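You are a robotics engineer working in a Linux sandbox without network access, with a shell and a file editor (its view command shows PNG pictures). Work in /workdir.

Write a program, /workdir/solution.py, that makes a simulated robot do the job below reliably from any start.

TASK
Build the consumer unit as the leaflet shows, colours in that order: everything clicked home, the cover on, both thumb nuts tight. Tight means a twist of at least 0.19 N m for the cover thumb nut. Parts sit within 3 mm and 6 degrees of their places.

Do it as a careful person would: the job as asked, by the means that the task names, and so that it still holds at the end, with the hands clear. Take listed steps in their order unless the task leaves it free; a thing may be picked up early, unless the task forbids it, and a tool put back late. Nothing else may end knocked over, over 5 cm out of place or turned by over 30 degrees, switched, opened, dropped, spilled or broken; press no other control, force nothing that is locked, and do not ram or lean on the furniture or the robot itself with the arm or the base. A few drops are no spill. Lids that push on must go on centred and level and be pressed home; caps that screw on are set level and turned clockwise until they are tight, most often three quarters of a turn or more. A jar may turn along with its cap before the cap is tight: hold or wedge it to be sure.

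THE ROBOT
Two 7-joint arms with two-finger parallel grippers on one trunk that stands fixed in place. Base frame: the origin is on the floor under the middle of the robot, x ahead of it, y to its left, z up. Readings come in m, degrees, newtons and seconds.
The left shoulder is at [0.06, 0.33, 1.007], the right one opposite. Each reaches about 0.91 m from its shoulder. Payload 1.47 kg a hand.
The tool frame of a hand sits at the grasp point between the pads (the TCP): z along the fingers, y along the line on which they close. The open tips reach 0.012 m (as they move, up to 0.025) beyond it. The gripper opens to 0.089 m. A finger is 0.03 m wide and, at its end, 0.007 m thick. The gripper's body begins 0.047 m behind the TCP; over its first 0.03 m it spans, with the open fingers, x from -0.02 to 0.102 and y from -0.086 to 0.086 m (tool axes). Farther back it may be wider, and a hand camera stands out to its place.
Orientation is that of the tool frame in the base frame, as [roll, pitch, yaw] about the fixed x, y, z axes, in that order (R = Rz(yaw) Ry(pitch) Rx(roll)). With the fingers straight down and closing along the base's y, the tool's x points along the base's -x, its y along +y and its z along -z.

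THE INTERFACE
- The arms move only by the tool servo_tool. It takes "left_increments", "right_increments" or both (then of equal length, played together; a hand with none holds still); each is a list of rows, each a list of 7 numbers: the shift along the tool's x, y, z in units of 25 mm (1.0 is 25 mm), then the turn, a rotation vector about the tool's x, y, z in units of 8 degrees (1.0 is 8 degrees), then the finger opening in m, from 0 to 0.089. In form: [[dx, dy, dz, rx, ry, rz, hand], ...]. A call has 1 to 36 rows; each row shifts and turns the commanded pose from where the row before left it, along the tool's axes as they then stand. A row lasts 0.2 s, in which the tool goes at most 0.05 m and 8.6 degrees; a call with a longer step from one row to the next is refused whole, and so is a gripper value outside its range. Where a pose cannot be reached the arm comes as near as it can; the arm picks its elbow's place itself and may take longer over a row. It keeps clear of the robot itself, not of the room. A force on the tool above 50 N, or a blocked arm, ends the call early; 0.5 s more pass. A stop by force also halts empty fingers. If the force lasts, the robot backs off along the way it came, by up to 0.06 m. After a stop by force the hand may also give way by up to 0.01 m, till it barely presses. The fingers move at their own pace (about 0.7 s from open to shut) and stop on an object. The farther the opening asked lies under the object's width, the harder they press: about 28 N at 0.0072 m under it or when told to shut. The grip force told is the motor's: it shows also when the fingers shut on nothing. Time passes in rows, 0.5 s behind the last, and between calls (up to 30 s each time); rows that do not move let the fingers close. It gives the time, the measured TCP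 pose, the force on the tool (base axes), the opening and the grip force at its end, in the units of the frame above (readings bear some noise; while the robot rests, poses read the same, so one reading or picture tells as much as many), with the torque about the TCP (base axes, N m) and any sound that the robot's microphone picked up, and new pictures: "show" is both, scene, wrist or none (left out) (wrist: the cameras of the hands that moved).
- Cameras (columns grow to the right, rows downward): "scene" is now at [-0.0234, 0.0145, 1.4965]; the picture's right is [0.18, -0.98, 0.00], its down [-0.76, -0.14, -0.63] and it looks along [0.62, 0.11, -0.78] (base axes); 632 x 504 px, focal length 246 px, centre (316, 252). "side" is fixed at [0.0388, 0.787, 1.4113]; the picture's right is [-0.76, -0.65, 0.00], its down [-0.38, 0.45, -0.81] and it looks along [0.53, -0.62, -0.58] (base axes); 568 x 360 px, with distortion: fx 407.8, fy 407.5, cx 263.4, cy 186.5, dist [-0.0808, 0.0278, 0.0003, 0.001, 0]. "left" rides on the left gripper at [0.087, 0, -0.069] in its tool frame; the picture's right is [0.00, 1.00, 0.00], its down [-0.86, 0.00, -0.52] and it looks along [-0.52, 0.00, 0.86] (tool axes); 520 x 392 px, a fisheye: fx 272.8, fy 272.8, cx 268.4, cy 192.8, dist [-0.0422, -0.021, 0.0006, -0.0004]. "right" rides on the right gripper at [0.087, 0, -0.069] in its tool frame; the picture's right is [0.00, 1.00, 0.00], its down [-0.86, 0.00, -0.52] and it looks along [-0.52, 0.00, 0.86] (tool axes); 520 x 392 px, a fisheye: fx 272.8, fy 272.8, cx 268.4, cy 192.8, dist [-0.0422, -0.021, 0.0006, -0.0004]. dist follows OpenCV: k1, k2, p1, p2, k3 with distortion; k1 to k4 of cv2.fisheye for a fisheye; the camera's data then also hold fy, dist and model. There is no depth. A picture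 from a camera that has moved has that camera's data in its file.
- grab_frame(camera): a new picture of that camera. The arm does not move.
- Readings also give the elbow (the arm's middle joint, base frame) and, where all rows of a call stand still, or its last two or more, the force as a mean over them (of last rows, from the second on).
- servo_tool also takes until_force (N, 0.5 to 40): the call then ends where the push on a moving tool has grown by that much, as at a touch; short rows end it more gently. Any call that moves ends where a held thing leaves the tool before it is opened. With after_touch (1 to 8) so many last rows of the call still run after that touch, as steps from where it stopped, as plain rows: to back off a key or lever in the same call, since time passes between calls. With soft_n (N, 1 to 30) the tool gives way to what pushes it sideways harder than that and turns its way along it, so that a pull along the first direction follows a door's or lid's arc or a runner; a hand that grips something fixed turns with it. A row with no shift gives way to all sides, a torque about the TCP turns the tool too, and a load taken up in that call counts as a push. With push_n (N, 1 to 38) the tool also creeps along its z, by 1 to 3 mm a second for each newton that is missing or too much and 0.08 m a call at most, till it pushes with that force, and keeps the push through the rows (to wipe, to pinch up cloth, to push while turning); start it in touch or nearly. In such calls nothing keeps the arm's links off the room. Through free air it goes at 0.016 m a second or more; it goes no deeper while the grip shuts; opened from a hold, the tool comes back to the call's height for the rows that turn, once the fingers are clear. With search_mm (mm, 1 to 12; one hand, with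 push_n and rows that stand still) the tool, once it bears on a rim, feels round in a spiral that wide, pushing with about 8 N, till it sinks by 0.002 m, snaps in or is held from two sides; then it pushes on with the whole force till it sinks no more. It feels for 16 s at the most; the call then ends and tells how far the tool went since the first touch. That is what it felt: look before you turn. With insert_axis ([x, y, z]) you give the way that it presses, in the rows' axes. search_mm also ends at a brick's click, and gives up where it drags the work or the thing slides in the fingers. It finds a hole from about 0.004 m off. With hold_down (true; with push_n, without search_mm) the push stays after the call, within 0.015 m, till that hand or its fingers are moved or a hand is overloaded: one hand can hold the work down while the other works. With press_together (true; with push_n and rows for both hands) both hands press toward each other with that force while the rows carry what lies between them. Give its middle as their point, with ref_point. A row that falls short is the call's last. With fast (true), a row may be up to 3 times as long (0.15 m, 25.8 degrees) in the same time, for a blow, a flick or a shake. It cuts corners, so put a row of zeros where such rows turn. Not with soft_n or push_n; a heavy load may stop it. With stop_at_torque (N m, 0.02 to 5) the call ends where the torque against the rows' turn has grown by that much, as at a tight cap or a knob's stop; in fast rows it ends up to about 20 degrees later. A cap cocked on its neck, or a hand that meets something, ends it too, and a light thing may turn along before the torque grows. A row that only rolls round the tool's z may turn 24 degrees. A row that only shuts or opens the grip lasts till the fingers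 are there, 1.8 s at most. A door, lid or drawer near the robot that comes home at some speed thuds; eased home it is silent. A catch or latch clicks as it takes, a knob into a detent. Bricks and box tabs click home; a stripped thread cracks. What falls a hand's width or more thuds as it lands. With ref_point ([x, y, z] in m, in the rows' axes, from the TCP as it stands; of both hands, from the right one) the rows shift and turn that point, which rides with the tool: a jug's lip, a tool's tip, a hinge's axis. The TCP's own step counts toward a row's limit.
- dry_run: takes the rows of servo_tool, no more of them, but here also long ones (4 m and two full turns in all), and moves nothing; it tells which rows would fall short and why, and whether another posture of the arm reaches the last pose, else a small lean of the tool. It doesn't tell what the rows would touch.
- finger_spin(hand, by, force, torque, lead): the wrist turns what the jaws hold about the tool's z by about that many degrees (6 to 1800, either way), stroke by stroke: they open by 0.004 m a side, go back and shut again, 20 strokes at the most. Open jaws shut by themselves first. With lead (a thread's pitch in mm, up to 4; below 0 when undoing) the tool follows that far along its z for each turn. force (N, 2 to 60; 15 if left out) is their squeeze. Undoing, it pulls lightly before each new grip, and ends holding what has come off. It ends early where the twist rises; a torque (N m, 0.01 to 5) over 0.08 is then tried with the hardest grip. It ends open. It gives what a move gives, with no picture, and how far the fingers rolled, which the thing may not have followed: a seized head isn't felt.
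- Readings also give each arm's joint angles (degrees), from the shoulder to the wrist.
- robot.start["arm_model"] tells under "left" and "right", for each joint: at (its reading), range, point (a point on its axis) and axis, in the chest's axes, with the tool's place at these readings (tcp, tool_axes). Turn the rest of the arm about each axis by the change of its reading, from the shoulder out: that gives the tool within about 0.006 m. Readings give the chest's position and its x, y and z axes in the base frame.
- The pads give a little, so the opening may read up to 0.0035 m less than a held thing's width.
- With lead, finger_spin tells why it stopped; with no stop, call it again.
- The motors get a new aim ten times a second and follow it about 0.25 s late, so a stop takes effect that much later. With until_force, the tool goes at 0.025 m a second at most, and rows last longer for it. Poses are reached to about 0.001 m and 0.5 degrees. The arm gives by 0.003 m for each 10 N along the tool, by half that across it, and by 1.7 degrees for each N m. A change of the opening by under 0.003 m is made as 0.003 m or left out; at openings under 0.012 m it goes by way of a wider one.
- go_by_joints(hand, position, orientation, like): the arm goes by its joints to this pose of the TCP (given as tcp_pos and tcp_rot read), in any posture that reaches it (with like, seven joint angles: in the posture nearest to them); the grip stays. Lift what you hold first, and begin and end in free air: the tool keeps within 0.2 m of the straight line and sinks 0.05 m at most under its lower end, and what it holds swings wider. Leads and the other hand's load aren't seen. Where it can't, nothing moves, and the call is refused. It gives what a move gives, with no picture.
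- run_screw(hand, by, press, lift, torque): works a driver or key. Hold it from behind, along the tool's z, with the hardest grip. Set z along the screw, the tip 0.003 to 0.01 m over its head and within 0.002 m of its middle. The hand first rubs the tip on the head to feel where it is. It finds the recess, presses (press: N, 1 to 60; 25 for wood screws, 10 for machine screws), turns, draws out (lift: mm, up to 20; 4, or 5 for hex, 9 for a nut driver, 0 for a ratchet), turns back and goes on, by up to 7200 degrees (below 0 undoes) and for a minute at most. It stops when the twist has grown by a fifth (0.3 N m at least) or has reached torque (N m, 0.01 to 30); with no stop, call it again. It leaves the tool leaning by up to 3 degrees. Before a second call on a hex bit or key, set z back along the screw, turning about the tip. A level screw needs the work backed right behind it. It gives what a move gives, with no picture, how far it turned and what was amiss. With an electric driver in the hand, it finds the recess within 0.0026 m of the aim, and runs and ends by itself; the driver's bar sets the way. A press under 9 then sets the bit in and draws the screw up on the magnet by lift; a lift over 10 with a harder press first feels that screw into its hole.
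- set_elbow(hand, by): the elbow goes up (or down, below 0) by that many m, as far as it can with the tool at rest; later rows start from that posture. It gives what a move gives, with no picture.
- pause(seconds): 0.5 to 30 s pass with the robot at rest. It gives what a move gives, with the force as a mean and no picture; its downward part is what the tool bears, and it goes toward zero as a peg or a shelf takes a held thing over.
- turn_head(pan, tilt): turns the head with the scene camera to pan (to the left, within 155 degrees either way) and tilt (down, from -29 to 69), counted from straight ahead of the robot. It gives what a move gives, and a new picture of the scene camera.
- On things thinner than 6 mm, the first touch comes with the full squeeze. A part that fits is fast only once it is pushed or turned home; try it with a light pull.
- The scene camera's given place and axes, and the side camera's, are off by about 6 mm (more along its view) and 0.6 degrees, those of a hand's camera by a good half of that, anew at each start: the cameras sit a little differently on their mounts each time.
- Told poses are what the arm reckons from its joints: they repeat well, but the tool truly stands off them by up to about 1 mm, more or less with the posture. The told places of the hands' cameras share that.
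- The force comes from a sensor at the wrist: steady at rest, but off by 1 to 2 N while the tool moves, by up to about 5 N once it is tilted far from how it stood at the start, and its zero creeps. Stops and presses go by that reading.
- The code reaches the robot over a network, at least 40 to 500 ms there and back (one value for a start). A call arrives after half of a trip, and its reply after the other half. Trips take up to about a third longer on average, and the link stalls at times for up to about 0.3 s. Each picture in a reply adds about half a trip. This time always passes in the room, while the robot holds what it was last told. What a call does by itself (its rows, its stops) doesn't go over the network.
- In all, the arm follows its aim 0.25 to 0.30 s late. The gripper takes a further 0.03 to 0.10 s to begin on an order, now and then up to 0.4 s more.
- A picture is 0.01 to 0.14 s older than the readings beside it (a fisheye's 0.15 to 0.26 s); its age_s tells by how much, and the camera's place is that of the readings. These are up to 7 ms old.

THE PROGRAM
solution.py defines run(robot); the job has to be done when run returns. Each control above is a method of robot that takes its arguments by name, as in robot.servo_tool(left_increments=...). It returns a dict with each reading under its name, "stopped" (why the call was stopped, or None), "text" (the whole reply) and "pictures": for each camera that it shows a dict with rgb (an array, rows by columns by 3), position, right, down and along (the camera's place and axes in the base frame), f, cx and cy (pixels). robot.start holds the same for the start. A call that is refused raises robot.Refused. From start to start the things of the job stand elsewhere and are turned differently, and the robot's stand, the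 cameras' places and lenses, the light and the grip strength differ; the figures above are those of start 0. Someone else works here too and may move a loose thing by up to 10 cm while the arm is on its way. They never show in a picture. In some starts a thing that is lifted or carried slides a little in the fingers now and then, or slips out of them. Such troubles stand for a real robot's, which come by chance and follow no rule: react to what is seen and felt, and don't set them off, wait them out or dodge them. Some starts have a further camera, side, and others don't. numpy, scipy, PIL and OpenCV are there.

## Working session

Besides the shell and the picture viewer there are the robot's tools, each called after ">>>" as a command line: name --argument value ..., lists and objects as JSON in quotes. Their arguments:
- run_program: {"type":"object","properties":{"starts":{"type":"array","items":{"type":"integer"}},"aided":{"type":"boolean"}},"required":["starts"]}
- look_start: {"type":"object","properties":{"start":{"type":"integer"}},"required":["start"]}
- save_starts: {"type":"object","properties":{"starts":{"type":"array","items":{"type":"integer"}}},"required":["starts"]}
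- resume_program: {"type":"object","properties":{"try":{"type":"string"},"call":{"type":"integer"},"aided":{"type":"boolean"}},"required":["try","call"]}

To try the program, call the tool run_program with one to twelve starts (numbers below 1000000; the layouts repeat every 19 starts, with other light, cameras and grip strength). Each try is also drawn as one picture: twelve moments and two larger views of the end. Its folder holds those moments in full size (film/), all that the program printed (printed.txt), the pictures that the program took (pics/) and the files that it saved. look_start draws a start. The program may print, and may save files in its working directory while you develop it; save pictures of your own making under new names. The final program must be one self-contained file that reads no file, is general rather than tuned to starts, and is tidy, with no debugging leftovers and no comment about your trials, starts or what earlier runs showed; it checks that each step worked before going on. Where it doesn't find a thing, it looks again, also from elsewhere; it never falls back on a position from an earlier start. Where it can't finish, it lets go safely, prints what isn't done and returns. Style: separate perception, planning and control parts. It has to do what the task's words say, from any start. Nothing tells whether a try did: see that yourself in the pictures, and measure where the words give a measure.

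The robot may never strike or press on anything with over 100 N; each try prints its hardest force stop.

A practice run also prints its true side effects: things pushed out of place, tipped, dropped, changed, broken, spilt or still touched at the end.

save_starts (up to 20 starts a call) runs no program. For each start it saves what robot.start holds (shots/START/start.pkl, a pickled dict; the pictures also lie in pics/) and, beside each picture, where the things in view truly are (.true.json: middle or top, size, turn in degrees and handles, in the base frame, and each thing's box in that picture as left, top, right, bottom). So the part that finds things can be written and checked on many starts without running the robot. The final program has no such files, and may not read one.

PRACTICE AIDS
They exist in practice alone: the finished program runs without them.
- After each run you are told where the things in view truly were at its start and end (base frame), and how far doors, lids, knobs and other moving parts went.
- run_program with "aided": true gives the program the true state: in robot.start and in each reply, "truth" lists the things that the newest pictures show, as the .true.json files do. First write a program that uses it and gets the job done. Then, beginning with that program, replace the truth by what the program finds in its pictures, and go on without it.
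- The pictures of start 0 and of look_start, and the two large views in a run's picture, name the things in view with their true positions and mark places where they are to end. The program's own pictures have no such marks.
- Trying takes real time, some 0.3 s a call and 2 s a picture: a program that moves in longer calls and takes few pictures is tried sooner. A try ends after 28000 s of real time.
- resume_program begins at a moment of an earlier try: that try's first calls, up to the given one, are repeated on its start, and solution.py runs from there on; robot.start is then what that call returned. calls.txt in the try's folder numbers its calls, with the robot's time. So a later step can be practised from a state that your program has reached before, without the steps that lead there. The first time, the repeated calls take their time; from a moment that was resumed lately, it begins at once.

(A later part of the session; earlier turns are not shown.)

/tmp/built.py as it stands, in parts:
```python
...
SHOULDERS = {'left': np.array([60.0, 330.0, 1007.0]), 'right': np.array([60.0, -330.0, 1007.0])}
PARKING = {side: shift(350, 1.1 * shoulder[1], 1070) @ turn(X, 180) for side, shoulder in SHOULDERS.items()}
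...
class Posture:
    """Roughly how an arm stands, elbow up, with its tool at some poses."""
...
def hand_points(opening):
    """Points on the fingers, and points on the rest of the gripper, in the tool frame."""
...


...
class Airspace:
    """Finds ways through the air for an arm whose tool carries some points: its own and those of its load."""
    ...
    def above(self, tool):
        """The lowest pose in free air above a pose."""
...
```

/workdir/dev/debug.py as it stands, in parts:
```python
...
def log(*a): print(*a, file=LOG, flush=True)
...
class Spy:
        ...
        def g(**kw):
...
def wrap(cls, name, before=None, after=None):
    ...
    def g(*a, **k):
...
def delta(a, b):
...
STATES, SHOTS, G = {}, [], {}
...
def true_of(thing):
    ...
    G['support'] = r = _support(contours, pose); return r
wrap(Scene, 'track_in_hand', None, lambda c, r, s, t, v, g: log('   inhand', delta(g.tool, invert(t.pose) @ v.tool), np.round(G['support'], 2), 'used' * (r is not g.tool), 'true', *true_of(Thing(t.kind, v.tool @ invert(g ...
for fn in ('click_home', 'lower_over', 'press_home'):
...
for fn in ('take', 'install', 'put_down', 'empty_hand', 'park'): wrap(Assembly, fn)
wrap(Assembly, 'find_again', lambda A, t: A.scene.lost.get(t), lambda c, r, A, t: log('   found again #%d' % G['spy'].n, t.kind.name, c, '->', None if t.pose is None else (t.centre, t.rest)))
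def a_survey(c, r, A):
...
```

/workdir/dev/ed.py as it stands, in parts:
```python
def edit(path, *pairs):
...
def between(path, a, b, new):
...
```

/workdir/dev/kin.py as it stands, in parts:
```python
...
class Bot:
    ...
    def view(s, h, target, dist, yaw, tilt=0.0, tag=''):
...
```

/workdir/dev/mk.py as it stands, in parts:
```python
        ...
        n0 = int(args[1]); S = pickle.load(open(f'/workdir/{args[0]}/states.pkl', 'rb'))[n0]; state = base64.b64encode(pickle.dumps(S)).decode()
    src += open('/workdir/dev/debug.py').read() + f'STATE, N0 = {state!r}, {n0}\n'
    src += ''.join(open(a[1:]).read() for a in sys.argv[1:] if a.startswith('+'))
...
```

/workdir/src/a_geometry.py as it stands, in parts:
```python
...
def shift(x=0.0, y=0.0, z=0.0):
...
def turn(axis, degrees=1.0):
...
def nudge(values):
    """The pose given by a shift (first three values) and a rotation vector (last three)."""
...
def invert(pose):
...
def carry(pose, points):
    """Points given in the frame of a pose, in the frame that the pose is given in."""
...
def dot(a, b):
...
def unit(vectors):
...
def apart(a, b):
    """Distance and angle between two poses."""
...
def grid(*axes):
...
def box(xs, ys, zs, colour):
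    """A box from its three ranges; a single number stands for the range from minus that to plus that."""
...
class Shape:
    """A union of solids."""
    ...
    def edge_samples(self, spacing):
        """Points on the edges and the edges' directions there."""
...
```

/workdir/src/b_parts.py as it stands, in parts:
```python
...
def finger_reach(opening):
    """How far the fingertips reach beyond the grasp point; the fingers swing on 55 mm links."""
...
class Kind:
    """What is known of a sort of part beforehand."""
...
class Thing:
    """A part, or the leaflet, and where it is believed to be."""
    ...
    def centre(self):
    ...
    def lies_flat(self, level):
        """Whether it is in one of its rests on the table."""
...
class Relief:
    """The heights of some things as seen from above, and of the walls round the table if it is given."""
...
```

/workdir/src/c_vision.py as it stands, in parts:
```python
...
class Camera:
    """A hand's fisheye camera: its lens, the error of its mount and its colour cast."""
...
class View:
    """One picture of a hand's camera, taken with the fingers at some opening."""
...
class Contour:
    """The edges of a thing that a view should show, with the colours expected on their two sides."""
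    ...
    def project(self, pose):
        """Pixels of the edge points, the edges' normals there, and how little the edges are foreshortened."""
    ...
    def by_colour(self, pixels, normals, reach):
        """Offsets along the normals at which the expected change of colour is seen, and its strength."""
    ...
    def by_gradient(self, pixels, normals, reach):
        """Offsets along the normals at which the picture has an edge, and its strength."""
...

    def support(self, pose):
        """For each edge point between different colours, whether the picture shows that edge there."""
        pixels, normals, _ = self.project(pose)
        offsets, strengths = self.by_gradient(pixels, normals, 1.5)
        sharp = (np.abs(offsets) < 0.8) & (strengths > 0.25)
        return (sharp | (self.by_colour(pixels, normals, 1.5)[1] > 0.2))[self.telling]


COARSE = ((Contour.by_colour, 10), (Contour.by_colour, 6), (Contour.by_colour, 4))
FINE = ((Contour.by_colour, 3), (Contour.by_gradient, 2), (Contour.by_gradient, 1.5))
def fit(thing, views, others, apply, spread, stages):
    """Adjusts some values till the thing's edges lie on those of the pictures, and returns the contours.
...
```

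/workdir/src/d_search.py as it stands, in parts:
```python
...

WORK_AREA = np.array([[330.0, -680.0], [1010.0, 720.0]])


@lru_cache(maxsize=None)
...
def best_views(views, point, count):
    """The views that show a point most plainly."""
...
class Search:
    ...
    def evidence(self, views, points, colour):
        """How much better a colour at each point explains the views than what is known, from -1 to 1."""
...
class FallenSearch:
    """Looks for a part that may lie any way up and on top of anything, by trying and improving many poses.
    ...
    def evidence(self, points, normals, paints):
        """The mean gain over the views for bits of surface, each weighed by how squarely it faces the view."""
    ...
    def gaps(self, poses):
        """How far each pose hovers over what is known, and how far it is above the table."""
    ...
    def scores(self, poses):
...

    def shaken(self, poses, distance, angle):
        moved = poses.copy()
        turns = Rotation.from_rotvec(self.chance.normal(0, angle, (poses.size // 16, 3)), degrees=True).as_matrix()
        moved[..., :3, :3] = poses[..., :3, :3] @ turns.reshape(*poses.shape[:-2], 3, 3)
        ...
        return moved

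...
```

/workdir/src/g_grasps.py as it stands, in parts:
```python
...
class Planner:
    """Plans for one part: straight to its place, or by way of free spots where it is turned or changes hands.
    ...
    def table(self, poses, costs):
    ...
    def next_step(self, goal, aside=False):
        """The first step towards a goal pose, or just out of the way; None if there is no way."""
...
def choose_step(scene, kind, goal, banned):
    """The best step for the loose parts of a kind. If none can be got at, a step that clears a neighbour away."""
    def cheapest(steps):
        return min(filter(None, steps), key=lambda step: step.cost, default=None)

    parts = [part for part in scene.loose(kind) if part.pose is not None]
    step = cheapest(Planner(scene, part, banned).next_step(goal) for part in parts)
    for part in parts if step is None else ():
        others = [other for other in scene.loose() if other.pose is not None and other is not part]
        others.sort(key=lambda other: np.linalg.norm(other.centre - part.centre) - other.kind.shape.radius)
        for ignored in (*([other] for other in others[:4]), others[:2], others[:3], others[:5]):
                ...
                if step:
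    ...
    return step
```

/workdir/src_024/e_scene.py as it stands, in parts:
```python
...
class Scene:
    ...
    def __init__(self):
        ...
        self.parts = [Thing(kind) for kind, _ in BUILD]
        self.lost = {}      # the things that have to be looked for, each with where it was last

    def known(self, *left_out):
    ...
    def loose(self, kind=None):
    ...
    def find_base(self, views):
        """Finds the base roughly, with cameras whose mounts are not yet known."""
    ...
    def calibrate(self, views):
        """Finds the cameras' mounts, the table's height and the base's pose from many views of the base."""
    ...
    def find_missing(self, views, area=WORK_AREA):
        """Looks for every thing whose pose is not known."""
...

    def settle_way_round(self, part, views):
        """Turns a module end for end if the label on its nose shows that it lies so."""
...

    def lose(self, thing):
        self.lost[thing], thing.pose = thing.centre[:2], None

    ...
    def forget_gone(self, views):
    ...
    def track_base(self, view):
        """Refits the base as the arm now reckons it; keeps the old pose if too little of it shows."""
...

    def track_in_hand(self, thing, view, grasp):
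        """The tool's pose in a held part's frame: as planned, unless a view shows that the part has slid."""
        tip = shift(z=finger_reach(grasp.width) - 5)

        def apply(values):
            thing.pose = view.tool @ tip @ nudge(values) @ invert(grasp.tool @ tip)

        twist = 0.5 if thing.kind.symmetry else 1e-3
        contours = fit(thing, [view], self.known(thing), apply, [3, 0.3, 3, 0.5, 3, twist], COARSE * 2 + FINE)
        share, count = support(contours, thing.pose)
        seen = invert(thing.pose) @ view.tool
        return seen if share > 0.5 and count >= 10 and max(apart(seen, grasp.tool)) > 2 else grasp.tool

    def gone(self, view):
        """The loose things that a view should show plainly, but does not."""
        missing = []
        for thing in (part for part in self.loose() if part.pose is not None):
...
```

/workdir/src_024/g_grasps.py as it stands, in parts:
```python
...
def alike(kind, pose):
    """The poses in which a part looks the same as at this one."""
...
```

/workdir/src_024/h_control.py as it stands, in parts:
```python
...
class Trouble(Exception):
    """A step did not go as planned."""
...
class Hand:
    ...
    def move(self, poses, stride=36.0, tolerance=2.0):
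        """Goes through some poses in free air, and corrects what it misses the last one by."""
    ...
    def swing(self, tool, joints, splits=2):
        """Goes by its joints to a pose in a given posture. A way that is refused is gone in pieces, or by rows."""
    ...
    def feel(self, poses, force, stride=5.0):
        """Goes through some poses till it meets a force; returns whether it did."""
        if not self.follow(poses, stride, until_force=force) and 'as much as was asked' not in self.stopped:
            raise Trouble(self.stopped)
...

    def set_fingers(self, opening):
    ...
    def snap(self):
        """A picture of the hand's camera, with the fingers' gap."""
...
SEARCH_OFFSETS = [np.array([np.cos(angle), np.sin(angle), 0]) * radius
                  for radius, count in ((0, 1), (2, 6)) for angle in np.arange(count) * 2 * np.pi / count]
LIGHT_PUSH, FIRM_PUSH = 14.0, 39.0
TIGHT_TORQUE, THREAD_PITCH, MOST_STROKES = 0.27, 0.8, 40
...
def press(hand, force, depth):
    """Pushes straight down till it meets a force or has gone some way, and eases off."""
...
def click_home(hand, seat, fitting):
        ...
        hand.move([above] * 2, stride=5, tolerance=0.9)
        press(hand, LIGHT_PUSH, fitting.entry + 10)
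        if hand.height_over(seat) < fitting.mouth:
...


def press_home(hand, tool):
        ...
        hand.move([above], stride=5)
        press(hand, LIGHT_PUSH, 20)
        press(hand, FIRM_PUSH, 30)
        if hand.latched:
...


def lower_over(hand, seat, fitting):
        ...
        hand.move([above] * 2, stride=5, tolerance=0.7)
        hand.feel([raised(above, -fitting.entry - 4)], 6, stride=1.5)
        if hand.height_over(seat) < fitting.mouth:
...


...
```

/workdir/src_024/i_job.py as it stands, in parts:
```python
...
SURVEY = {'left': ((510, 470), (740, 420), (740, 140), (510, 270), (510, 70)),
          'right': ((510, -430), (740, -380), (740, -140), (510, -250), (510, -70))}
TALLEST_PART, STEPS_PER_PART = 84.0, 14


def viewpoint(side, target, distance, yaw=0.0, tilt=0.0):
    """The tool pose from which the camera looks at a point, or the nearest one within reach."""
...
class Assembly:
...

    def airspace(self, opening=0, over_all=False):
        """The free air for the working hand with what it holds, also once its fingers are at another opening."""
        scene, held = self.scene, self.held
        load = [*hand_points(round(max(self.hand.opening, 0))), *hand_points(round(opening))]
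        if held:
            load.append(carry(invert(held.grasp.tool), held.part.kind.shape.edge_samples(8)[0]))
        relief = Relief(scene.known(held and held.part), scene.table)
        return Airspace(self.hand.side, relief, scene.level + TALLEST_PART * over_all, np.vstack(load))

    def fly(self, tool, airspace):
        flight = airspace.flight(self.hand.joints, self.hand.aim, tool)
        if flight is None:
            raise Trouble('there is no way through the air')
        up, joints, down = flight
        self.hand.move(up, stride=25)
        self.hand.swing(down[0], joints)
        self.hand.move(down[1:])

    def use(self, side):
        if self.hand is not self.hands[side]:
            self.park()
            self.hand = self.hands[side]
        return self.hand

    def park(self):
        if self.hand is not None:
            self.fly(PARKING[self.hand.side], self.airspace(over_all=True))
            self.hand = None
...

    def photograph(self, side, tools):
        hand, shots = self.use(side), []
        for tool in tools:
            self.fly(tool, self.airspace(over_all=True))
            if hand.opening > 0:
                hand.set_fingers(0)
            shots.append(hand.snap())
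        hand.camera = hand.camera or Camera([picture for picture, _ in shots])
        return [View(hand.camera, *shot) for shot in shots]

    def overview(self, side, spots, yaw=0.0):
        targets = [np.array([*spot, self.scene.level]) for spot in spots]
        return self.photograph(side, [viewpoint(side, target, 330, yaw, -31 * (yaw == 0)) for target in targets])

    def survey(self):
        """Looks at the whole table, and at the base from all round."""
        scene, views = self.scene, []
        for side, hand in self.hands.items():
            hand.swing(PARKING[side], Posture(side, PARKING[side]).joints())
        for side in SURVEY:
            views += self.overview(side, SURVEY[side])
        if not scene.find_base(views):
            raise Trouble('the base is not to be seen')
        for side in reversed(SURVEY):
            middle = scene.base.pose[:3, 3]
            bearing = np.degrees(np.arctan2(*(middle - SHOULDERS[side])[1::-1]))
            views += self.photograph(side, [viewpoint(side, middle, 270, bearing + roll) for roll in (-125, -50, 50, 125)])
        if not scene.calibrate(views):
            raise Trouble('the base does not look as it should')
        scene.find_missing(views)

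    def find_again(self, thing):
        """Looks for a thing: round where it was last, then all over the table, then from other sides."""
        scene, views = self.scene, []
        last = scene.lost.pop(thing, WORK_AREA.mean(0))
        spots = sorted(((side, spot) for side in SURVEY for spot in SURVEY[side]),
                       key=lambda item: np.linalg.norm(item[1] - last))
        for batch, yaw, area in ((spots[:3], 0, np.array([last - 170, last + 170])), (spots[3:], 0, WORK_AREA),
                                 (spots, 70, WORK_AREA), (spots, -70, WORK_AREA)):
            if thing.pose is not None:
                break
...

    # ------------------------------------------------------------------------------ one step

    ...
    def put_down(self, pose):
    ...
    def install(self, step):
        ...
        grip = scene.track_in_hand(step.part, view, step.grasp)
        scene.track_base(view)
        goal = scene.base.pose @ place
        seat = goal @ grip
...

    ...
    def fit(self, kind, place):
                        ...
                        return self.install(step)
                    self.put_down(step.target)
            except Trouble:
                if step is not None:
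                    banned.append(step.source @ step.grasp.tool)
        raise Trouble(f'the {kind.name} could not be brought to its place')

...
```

```bash
cd /workdir && cat > /tmp/e.py <<'E'
exec(open('dev/ed.py').read())
between('d_search.py', '    def shaken(self', None, '''    def shaken(self, poses, distance, angles):
        """Some poses, each shifted and turned by chance; angles are the spreads about the three axes of the room."""
        moved, size = poses.copy(), poses.shape[:-2]
        turns = Rotation.from_rotvec(self.chance.normal(0, angles, (*size, 3)).reshape(-1, 3), degrees=True)
        moved[..., :3, :3] = turns.as_matrix().reshape(*size, 3, 3) @ poses[..., :3, :3]
        moved[..., :3, 3] += self.chance.normal(0, distance, (*size, 3))
        return moved

    def first_guesses(self, area, last, freedom):
        """Poses that put the part's telling colour where that shows up, and poses near its last one."""
        paint, heights = np.bincount(self.paints, self.weights ** 4).argmax(), np.arange(4, 80, 8)
        spots = grid(*(np.arange(area[0][i], area[1][i], 4) for i in (0, 1)), heights[heights < 2 * self.kind.shape.radius])
        spots[:, 2] += np.maximum(self.relief.heights(spots, 2), self.level)
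        odds = np.maximum(self.evidence(spots, unit(np.tile(X + 5 * Z, (len(spots), 1))), paint), 1e-3) ** 4
        poses = self.shaken(self.chance.choice(SIX_WAYS_UP, 6000), 0, freedom * [30, 30, 200])
        marks = self.chance.choice(self.points[self.paints == paint], len(poses))
        poses[:, :3, 3] = self.chance.choice(spots, len(poses), p=odds / odds.sum()) - dot(poses[:, :3, :3], marks[:, None])
        if freedom.all():
            poses[:2000] = self.shaken(np.tile(last @ shift(*self.kind.shape.centre), (2000, 1, 1)), 15, 6)
        poses[:, 2, 3] -= np.minimum(*self.gaps(poses))
        return poses

    def improved(self, poses, freedom):
        """The best poses that some guesses lead to, as far as they differ from each other."""
        radius, distinct = self.kind.shape.radius, []
        poses = poses[np.argsort(-np.concatenate([self.scores(some) for some in np.array_split(poses, 20)]))[:80]]
        for reach in np.geomspace(1, 0.15, 16):
            trials = self.shaken(poses[:, None].repeat(12, 1), reach * (2 + radius / 25), freedom * reach * min(15, 600 / radius))
            trials[:, 0] = poses
            poses = trials[np.arange(len(poses)), self.scores(trials).argmax(1)]
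        for pose in poses[np.argsort(-self.scores(poses))]:
            twins = alike(self.kind, pose)
            if all(np.linalg.norm((twins - other)[:, :3] * [15, 15, 15, 1], axis=(1, 2)).min() > 9 for other in distinct):
                distinct.append(pose)
        return distinct

    def fitted(self, start, freedom):
        """How well the edges and colours bear out a pose once it is fitted, and the part's pose then."""
        thing, centred = Thing(self.kind), shift(*self.kind.shape.centre)

        def apply(values):
            thing.pose = shift(*start[:3, 3]) @ nudge(values) @ shift(*-start[:3, 3]) @ start @ invert(centred)

        contours = fit(thing, self.views[:4], self.known, apply, [5, 5, 5, *(8 * freedom + 1e-3)], COARSE[1:] * 2 + FINE)
        sharp = np.concatenate([contour.sharp(thing.pose) for contour in contours] + [[False]])
        return support(contours, thing.pose)[0] * sharp.mean() * self.scores(thing.pose @ centred), thing.pose

    def find(self, area, last):
        """The likeliest pose of the part in an area, and its score. To lie level is likelier than to lean."""
        found = []
        for freedom, odds in ((Z, 1.0), (np.ones(3), 0.7)):
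            for start in self.improved(self.first_guesses(area, last, freedom), freedom)[:6]:
                score, pose = self.fitted(start, freedom)
                found.append((odds * score, pose))
        return max(found, key=lambda item: item[0])
''')
edit('d_search.py', "WORK_AREA = np.array([[330.0, -680.0], [1010.0, 720.0]])\n", "WORK_AREA = np.array([[330.0, -680.0], [1010.0, 720.0]])\nSIX_WAYS_UP = np.array([turn(X, 0), turn(X, 180), *(turn(axis, 90) for axis in (X, -X, Y, -Y))])\n")
between('c_vision.py', '    def support(self, pose):', 'COARSE = ', '''    def sharp(self, pose):
        """For each edge point, whether the picture has any edge there."""
        offsets, strengths = self.by_gradient(*self.project(pose)[:2], 1.5)
        return (np.abs(offsets) < 0.8) & (strengths > 0.25)

    def support(self, pose):
        """For each edge point between different colours, whether the picture bears it out."""
        return (self.sharp(pose) | (self.by_colour(*self.project(pose)[:2], 1.5)[1] > 0.2))[self.telling]


''')
# ---- scene
edit('e_scene.py', "self.lost = {}      # the things that have to be looked for, each with where it was last", "self.lost = {}      # the things that have to be looked for, each with its last pose",
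 "self.lost[thing], thing.pose = thing.centre[:2], None", "self.lost[thing], thing.pose = thing.pose, None",
 '''    def settle_way_round(self''', '''    def find_fallen(self, part, views, area, last):
        """Looks for a part in any pose. Keeps what was believed of it if nothing is found."""
        score, pose = FallenSearch(part.kind, views, self.known(part), self.level).find(area, last)
        if score > 0.1:
            rests = np.array(part.kind.rests)
            part.pose = max(alike(part.kind, pose), key=lambda twin: (rests[:, 2, :3] @ twin[2, :3]).max())
            self.settle_way_round(part, views)
            sunk = shift(z=self.level + rests[part.rest, 2, 3] - part.pose[2, 3]) @ part.pose
            if Thing(part.kind, sunk).lies_flat(self.level) and apart(sunk, part.pose)[0] < 2.5:
                part.pose = sunk

    def settle_way_round(self''')
between('e_scene.py', '    def track_in_hand', '    def gone', '''    def track_in_hand(self, thing, view, grasp):
        """The tool's pose in a held part's frame: as planned, or as a view shows it; None if the view shows neither."""
        tip, others = shift(z=finger_reach(grasp.width) - 5), self.known(thing)

        def apply(values):
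            thing.pose = view.tool @ tip @ nudge(values) @ invert(grasp.tool @ tip)

        apply(np.zeros(6))
        planned = support([Contour(view, thing, others)], thing.pose)[0]
        twist = 0.5 if thing.kind.symmetry else 1e-3
        share, count = support(fit(thing, [view], others, apply, [3, 0.3, 3, 0.5, 3, twist], COARSE * 2 + FINE), thing.pose)
        if count >= 10 and share > max(planned + 0.1, 0.65):
            return invert(thing.pose) @ view.tool
        return grasp.tool if count < 10 or planned > 0.55 else None

''')
# ---- planning
edit('g_grasps.py', '''    parts = [part for part in scene.loose(kind) if part.pose is not None]
    step = cheapest(Planner(scene, part, banned).next_step(goal) for part in parts)
''', '''    found = [part for part in scene.loose() if part.pose is not None]
    parts = [part for part in found if part.kind is kind]
    step = cheapest(Planner(scene, part, banned).next_step(scene.base.pose, aside=True)
                    for part in found if not part.lies_flat(scene.level))
    step = step or cheapest(Planner(scene, part, banned).next_step(goal) for part in parts)
''', "        others = [other for other in scene.loose() if other.pose is not None and other is not part]\n", "        others = [other for other in found if other is not part]\n",
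'''"""The best step for the loose parts of a kind. If none can be got at, a step that clears a neighbour away."""''',
'''"""The best step for the loose parts of a kind.

    A part that has fallen awry is first set flat on the table. If no part can be got at, a neighbour is cleared away.
    """''')
# ---- control
edit('h_control.py', "LIGHT_PUSH, FIRM_PUSH = 14.0, 39.0", "FIRM_PUSH = 39.0", "press(hand, LIGHT_PUSH, fitting.entry + 10)", "press(hand, fitting.push, fitting.entry + 10)",
  "        press(hand, LIGHT_PUSH, 20)\n", "        press(hand, 10, 20)\n", "-fitting.entry - 4)], 6, stride", "-fitting.entry - 4)], fitting.push, stride",
  "and 'as much as was asked' not in self.stopped:", "and not re.search('was asked|its limit', self.stopped):",
  "for radius, count in ((0, 1), (2, 6))", "for radius, count in ((0, 1), (1.7, 6), (3.2, 8))")
# ---- job
between('i_job.py', '    def airspace', '    def use(', '''    def airspace(self, opening=0, over_all=False):
        """The free air for the working hand with what it holds, also once its fingers are at another opening."""
        scene, held = self.scene, self.held
        load = [*hand_points(round(max(self.hand.opening, 0))), *hand_points(round(opening))]
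        things = scene.known(held and held.part)
        if held:
            load.append(carry(invert(held.grasp.tool), held.part.kind.shape.edge_samples(8)[0]))
        if scene.lost:
            things.append(Thing(ROOM_FOR_THE_LOST, scene.base.pose))
        return Airspace(self.hand.side, Relief(things, scene.table), scene.level + TALLEST_PART * over_all, np.vstack(load))

    def fly(self, tool, airspace):
        """Takes the working hand through the air to a pose, by way of its parking place if need be."""
        hand = self.hand
        flight = airspace.flight(hand.joints, hand.aim, tool)
        if flight is None:
            parking = PARKING[hand.side]
            if tool is parking or not airspace.flight(Posture(hand.side, parking).joints(), parking, tool):
                raise Trouble('there is no way through the air')
            self.fly(parking, airspace)
            return self.fly(tool, airspace)
        up, joints, down = flight
        hand.move(up, stride=25)
        hand.swing(down[0], joints)
        hand.move(down[1:])

''')
between('i_job.py', '    def photograph', '    # ------------------------------------------------------------------------------ one step', '''    def photograph(self, side, tools):
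        """Views from as many of some poses as the hand can get to."""
        hand, shots = self.use(side), []
        for tool in tools:
            with contextlib.suppress(Trouble):
                airspace = self.airspace(over_all=True)
                self.fly(airspace.above(tool), airspace)
                if hand.opening > 0:
                    hand.set_fingers(0)
                shots.append(hand.snap())
        hand.camera = hand.camera or Camera([picture for picture, _ in shots])
        return [View(hand.camera, *shot) for shot in shots]

    def overview(self, side, spots, yaw=0.0):
        targets = [np.array([*spot, self.scene.level]) for spot in spots]
        return self.photograph(side, [viewpoint(side, target, 330, yaw, -31 * (yaw == 0)) for target in targets])

    def circle(self, side, target, distance):
        """Views of a point from four sides."""
        bearing = np.degrees(np.arctan2(*(target - SHOULDERS[side])[1::-1]))
        return self.photograph(side, [viewpoint(side, target, distance, bearing + roll) for roll in (-125, -50, 50, 125)])

    def survey(self):
        """Looks at the whole table, and at the base from all round."""
        scene, views = self.scene, []
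        for side, hand in self.hands.items():
            hand.swing(PARKING[side], Posture(side, PARKING[side]).joints())
        for side in SURVEY:
            views += self.overview(side, SURVEY[side])
        if not scene.find_base(views):
            raise Trouble('the base is not to be seen')
        for side in reversed(SURVEY):
            views += self.circle(side, scene.base.pose[:3, 3], 270)
        if not scene.calibrate(views):
            raise Trouble('the base does not look as it should')
        scene.find_missing(views)

    def look_closely(self, part, views, area, last):
        """Finds a part that may have fallen, first roughly in some views and then from close by."""
        scene = self.scene
        scene.find_fallen(part, views, area, last)
        rough = Thing(part.kind, last if part.pose is None else part.pose)
        side = min(SHOULDERS, key=lambda side: abs(rough.centre[1] - SHOULDERS[side][1]) - 200 * (self.hands[side] is self.hand))
        views = self.circle(side, rough.centre, 200 + part.kind.shape.radius / 2) + best_views(views, rough.centre, 2)
        slack = 50 + part.kind.shape.radius
        scene.find_fallen(part, views, rough.centre[:2] + np.array([[-slack], [slack]]), rough.pose)

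    def find_again(self, thing):
        """Looks for a thing: round where it was last, then all over the table, then from other sides."""
        scene, views = self.scene, []
        last = scene.lost.setdefault(thing, scene.base.pose)
        spots = sorted(((side, spot) for side in SURVEY for spot in SURVEY[side]),
                       key=lambda item: np.linalg.norm(item[1] - last[:2, 3]))
        for batch, yaw, area in ((spots[:3], 0, last[:2, 3] + [[-170], [170]]), (spots[3:], 0, WORK_AREA),
                                 (spots, 70, WORK_AREA), (spots, -70, WORK_AREA)):
            if thing.pose is not None:
                break
            for side in sorted({side for side, _ in batch}, key=lambda side: self.hands[side] is not self.hand):
                views += self.overview(side, [spot for owner, spot in batch if owner == side], yaw)
            scene.forget_gone(views)
            scene.find_missing(views, area)
            self.look_closely(thing, views[-10:], area, last)
        del scene.lost[thing]

''')
edit('i_job.py', "TALLEST_PART, STEPS_PER_PART = 84.0, 14\n", "TALLEST_PART, STEPS_PER_PART = 84.0, 14\nROOM_FOR_THE_LOST = Kind('room over the unit for a part that may have fallen on it', Shape([box(160, 110, (0, 125), WHITE)]))\n",
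'''        scene.track_base(view)
''', '''        if grip is None:
            raise Trouble('the part has turned in the fingers')
        scene.track_base(view)
''', '''                    self.put_down(step.target)
''', '''                    self.put_down(step.target)
                    if not Thing(step.part.kind, step.source).lies_flat(scene.level):
                        scene.lose(step.part)
''')
edit('/workdir/dev/debug.py', "wrap(Scene, 'track_in_hand', None, lambda c, r, s, t, v, g: log('   inhand', delta(g.tool, invert(t.pose) @ v.tool), np.round(G['support'], 2), 'used' * (r is not g.tool),",
 "wrap(Scene, 'track_in_hand', None, lambda c, r, s, t, v, g: log('   inhand', delta(g.tool, invert(t.pose) @ v.tool), np.round(G['support'], 2), 'NONE' if r is None else 'used' * (r is not g.tool),",
 "lambda A, t: A.scene.lost.get(t), lambda c, r, A, t: log('   found again #%d' % G['spy'].n, t.kind.name, c, '->', None if t.pose is None else (t.centre, t.rest)))",
 "lambda A, t: A.scene.lost.get(t), lambda c, r, A, t: log('   found again #%d' % G['spy'].n, t.kind.name, c is not None and c[:2, 3], '->', *([None] if t.pose is None else (t.centre, t.rest, 'flat' if t.lies_flat(A.scene.level) else t.pose[2, :3].round(2).tolist(), *true_of(t)))))\nwrap(FallenSearch, 'find', None, lambda c, r, F, *a: log('     fallen #%d %.2f' % (G['spy'].n, r[0]), Thing(F.kind, r[1]).centre, r[1][2, :3].round(2).tolist()))")
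E
python /tmp/e.py && export OMP_NUM_THREADS=1 OPENBLAS_NUM_THREADS=1; (python /tmp/t.py > /tmp/p1.txt 2>&1 & python dev/err_check.py 024_start19 024_start22 024_start24 024_start28 | grep -v "^   " > /tmp/p2.txt; wait); cat /tmp/p1.txt /tmp/p2.txt
```

```text
0 cable grommet 0 0.54 [1.0, 6.5] true score 0.60 t 0.2 7.2
0 neutral bar 1 0.56 [1.7, 0.4] true score 0.61 t 0.3 8.2
0 main switch 2 0.35 [1.2, 180.0] true score 0.56 t 0.2 7.3
0 earth leakage module 2 0.47 [0.2, 0.1] true score 0.65 t 0.2 7.5
0 purple breaker 0 0.40 [0.7, 0.0] true score 0.61 t 0.2 7.6
0 yellow breaker 0 0.33 [0.2, 0.0] true score 0.46 t 0.2 7.5
0 green breaker 0 0.34 [1.0, 0.3] true score 0.53 t 0.2 7.5
0 thumb nut 0 0.59 [1.5, 4.3] true score 0.84 t 0.2 6.4
0 blanking plate 0 0.34 [0.2, 0.1] true score 0.58 t 0.2 5.9
0 cover 0 0.90 [0.1, 0.0] true score 0.96 t 0.2 7.6
10 cable grommet 0 0.56 [0.4, 2.1] true score 0.65 t 0.2 6.2
10 neutral bar 1 0.45 [1.9, 0.3] true score 0.54 t 0.2 7.0
10 main switch 0 0.48 [0.1, 0.0] true score 0.59 t 0.2 7.2
10 earth leakage module 2 0.34 [0.4, 180.0] true score 0.40 t 0.1 5.7
10 purple breaker 0 0.39 [0.2, 0.0] true score 0.52 t 0.2 6.9
10 yellow breaker 0 0.45 [0.6, 0.1] true score 0.54 t 0.2 6.7
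10 green breaker 0 0.39 [0.3, 0.0] true score 0.52 t 0.2 7.2
10 thumb nut 0 0.56 [1.4, 2.9] true score 0.87 t 0.2 6.0
10 blanking plate 0 0.46 [0.0, 0.0] true score 0.68 t 0.1 5.0
10 cover 0 0.91 [0.3, 0.0] true score 0.96 t 0.2 7.7
('bar', '0', '14') 7 mean [-0.45  0.11  0.16  0.98] sd [0.77 0.6  1.19 0.02] minshare 0.95
('bar', '0', '80') 3 mean [ 0.35 -0.42  0.65  0.92] sd [0.42 0.14 0.   0.03] minshare 0.88
('bar', '1', '24') 9 mean [-0.17  0.27  0.    0.95] sd [0.62 1.36 0.   0.02] minshare 0.93
('bar', '1', '80') 10 mean [-0.88  0.12  0.    0.94] sd [1.16 0.71 0.   0.02] minshare 0.89
('cover', '0', '28') 5 mean [-0.42  0.19  0.05  0.99] sd [0.71 0.66 0.   0.01] minshare 0.98
('cover', '0', '60') 2 mean [0.2  0.27 0.05 0.98] sd [1.03 0.21 0.   0.  ] minshare 0.98
('grommet', '0', '27') 9 mean [-0.32  0.35  0.    1.  ] sd [1.02 0.5  0.   0.  ] minshare 0.99
('module', '0', '18') 2 mean [-0.65  0.72  0.5   0.99] sd [0.15 0.18 0.   0.01] minshare 0.99
('module', '0', '45') 33 mean [-0.38  0.35  0.42  0.98] sd [0.85 0.63 0.23 0.03] minshare 0.82
('module', '1', '45') 3 mean [-0.54 -0.14 -0.25  0.92] sd [0.62 0.24 0.07 0.05] minshare 0.85
('module', '1', '82') 4 mean [-0.76  0.6  -0.2   0.92] sd [0.4  0.6  0.   0.06] minshare 0.83
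('module', '2', '45') 15 mean [-0.27  0.62 -0.32  0.79] sd [0.56 0.73 0.06 0.16] minshare 0.58
('module', '2', '50') 1 mean [-0.11 -0.5  -0.35  1.  ] sd [0. 0. 0. 0.] minshare 1.00
('module', '2', '82') 19 mean [-0.24  0.36 -0.33  0.83] sd [0.32 0.52 0.05 0.06] minshare 0.78
('nut', '0', '23') 3 mean [-0.98  0.37 -0.1   1.  ] sd [0.49 0.81 0.   0.  ] minshare 1.00
('plate', '0', '27') 1 mean [-0.98 -1.   -0.1   1.  ] sd [0. 0. 0. 0.] minshare 1.00
```

```bash
cd /workdir && ls && wc -l src/*.py && ls dev runs | head -100
```

```text
data
dev
pics
runs
shots
solution.py
src
src_024
start0
v
   187 src/a_geometry.py
   255 src/b_parts.py
   292 src/c_vision.py
   287 src/d_search.py
   162 src/e_scene.py
   190 src/f_planning.py
   261 src/g_grasps.py
   243 src/h_control.py
   255 src/i_job.py
  2132 total
dev:
ba.py
base.py
brief.py
cam.py
debug.py
dims.py
e1.py
e10.py
e2.py
e3.py
e4.py
e5.py
e6.py
e7.py
e8.py
e9.py
ed.py
err_check.py
err_hand.py
fit.py
fitbase.py
fitparts.py
kin.py
lib.py
mk.py
plan_all.py
see_all.py
sheet.py
show.py
show2.py
show3.py
up.py
x_drift.py
x_elbow.py
x_short.py
x_tight.py

runs:
002_start1
003_start0
004_start1
004_start2
004_start3
004_start4
004_start5
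004_start6
005_start0
006_start0
007_start0
008_start0
009_start0
010_start0
011_start0
012_start0
012_start1
012_start2
012_start3
012_start4
012_start5
012_start6
012_start7
012_start8
012_start9
013_start10
013_start11
013_start12
013_start13
013_start14
013_start15
013_start16
013_start17
013_start18
014_start0
015_start0
016_start0
017_start0
018_start0
018_start3
018_start4
018_start5
018_start6
018_start9
019_start6
020_start6
021_start6
022_start6
023_start6
024_start19
024_start22
024_start23
024_start24
024_start25
024_start28
```

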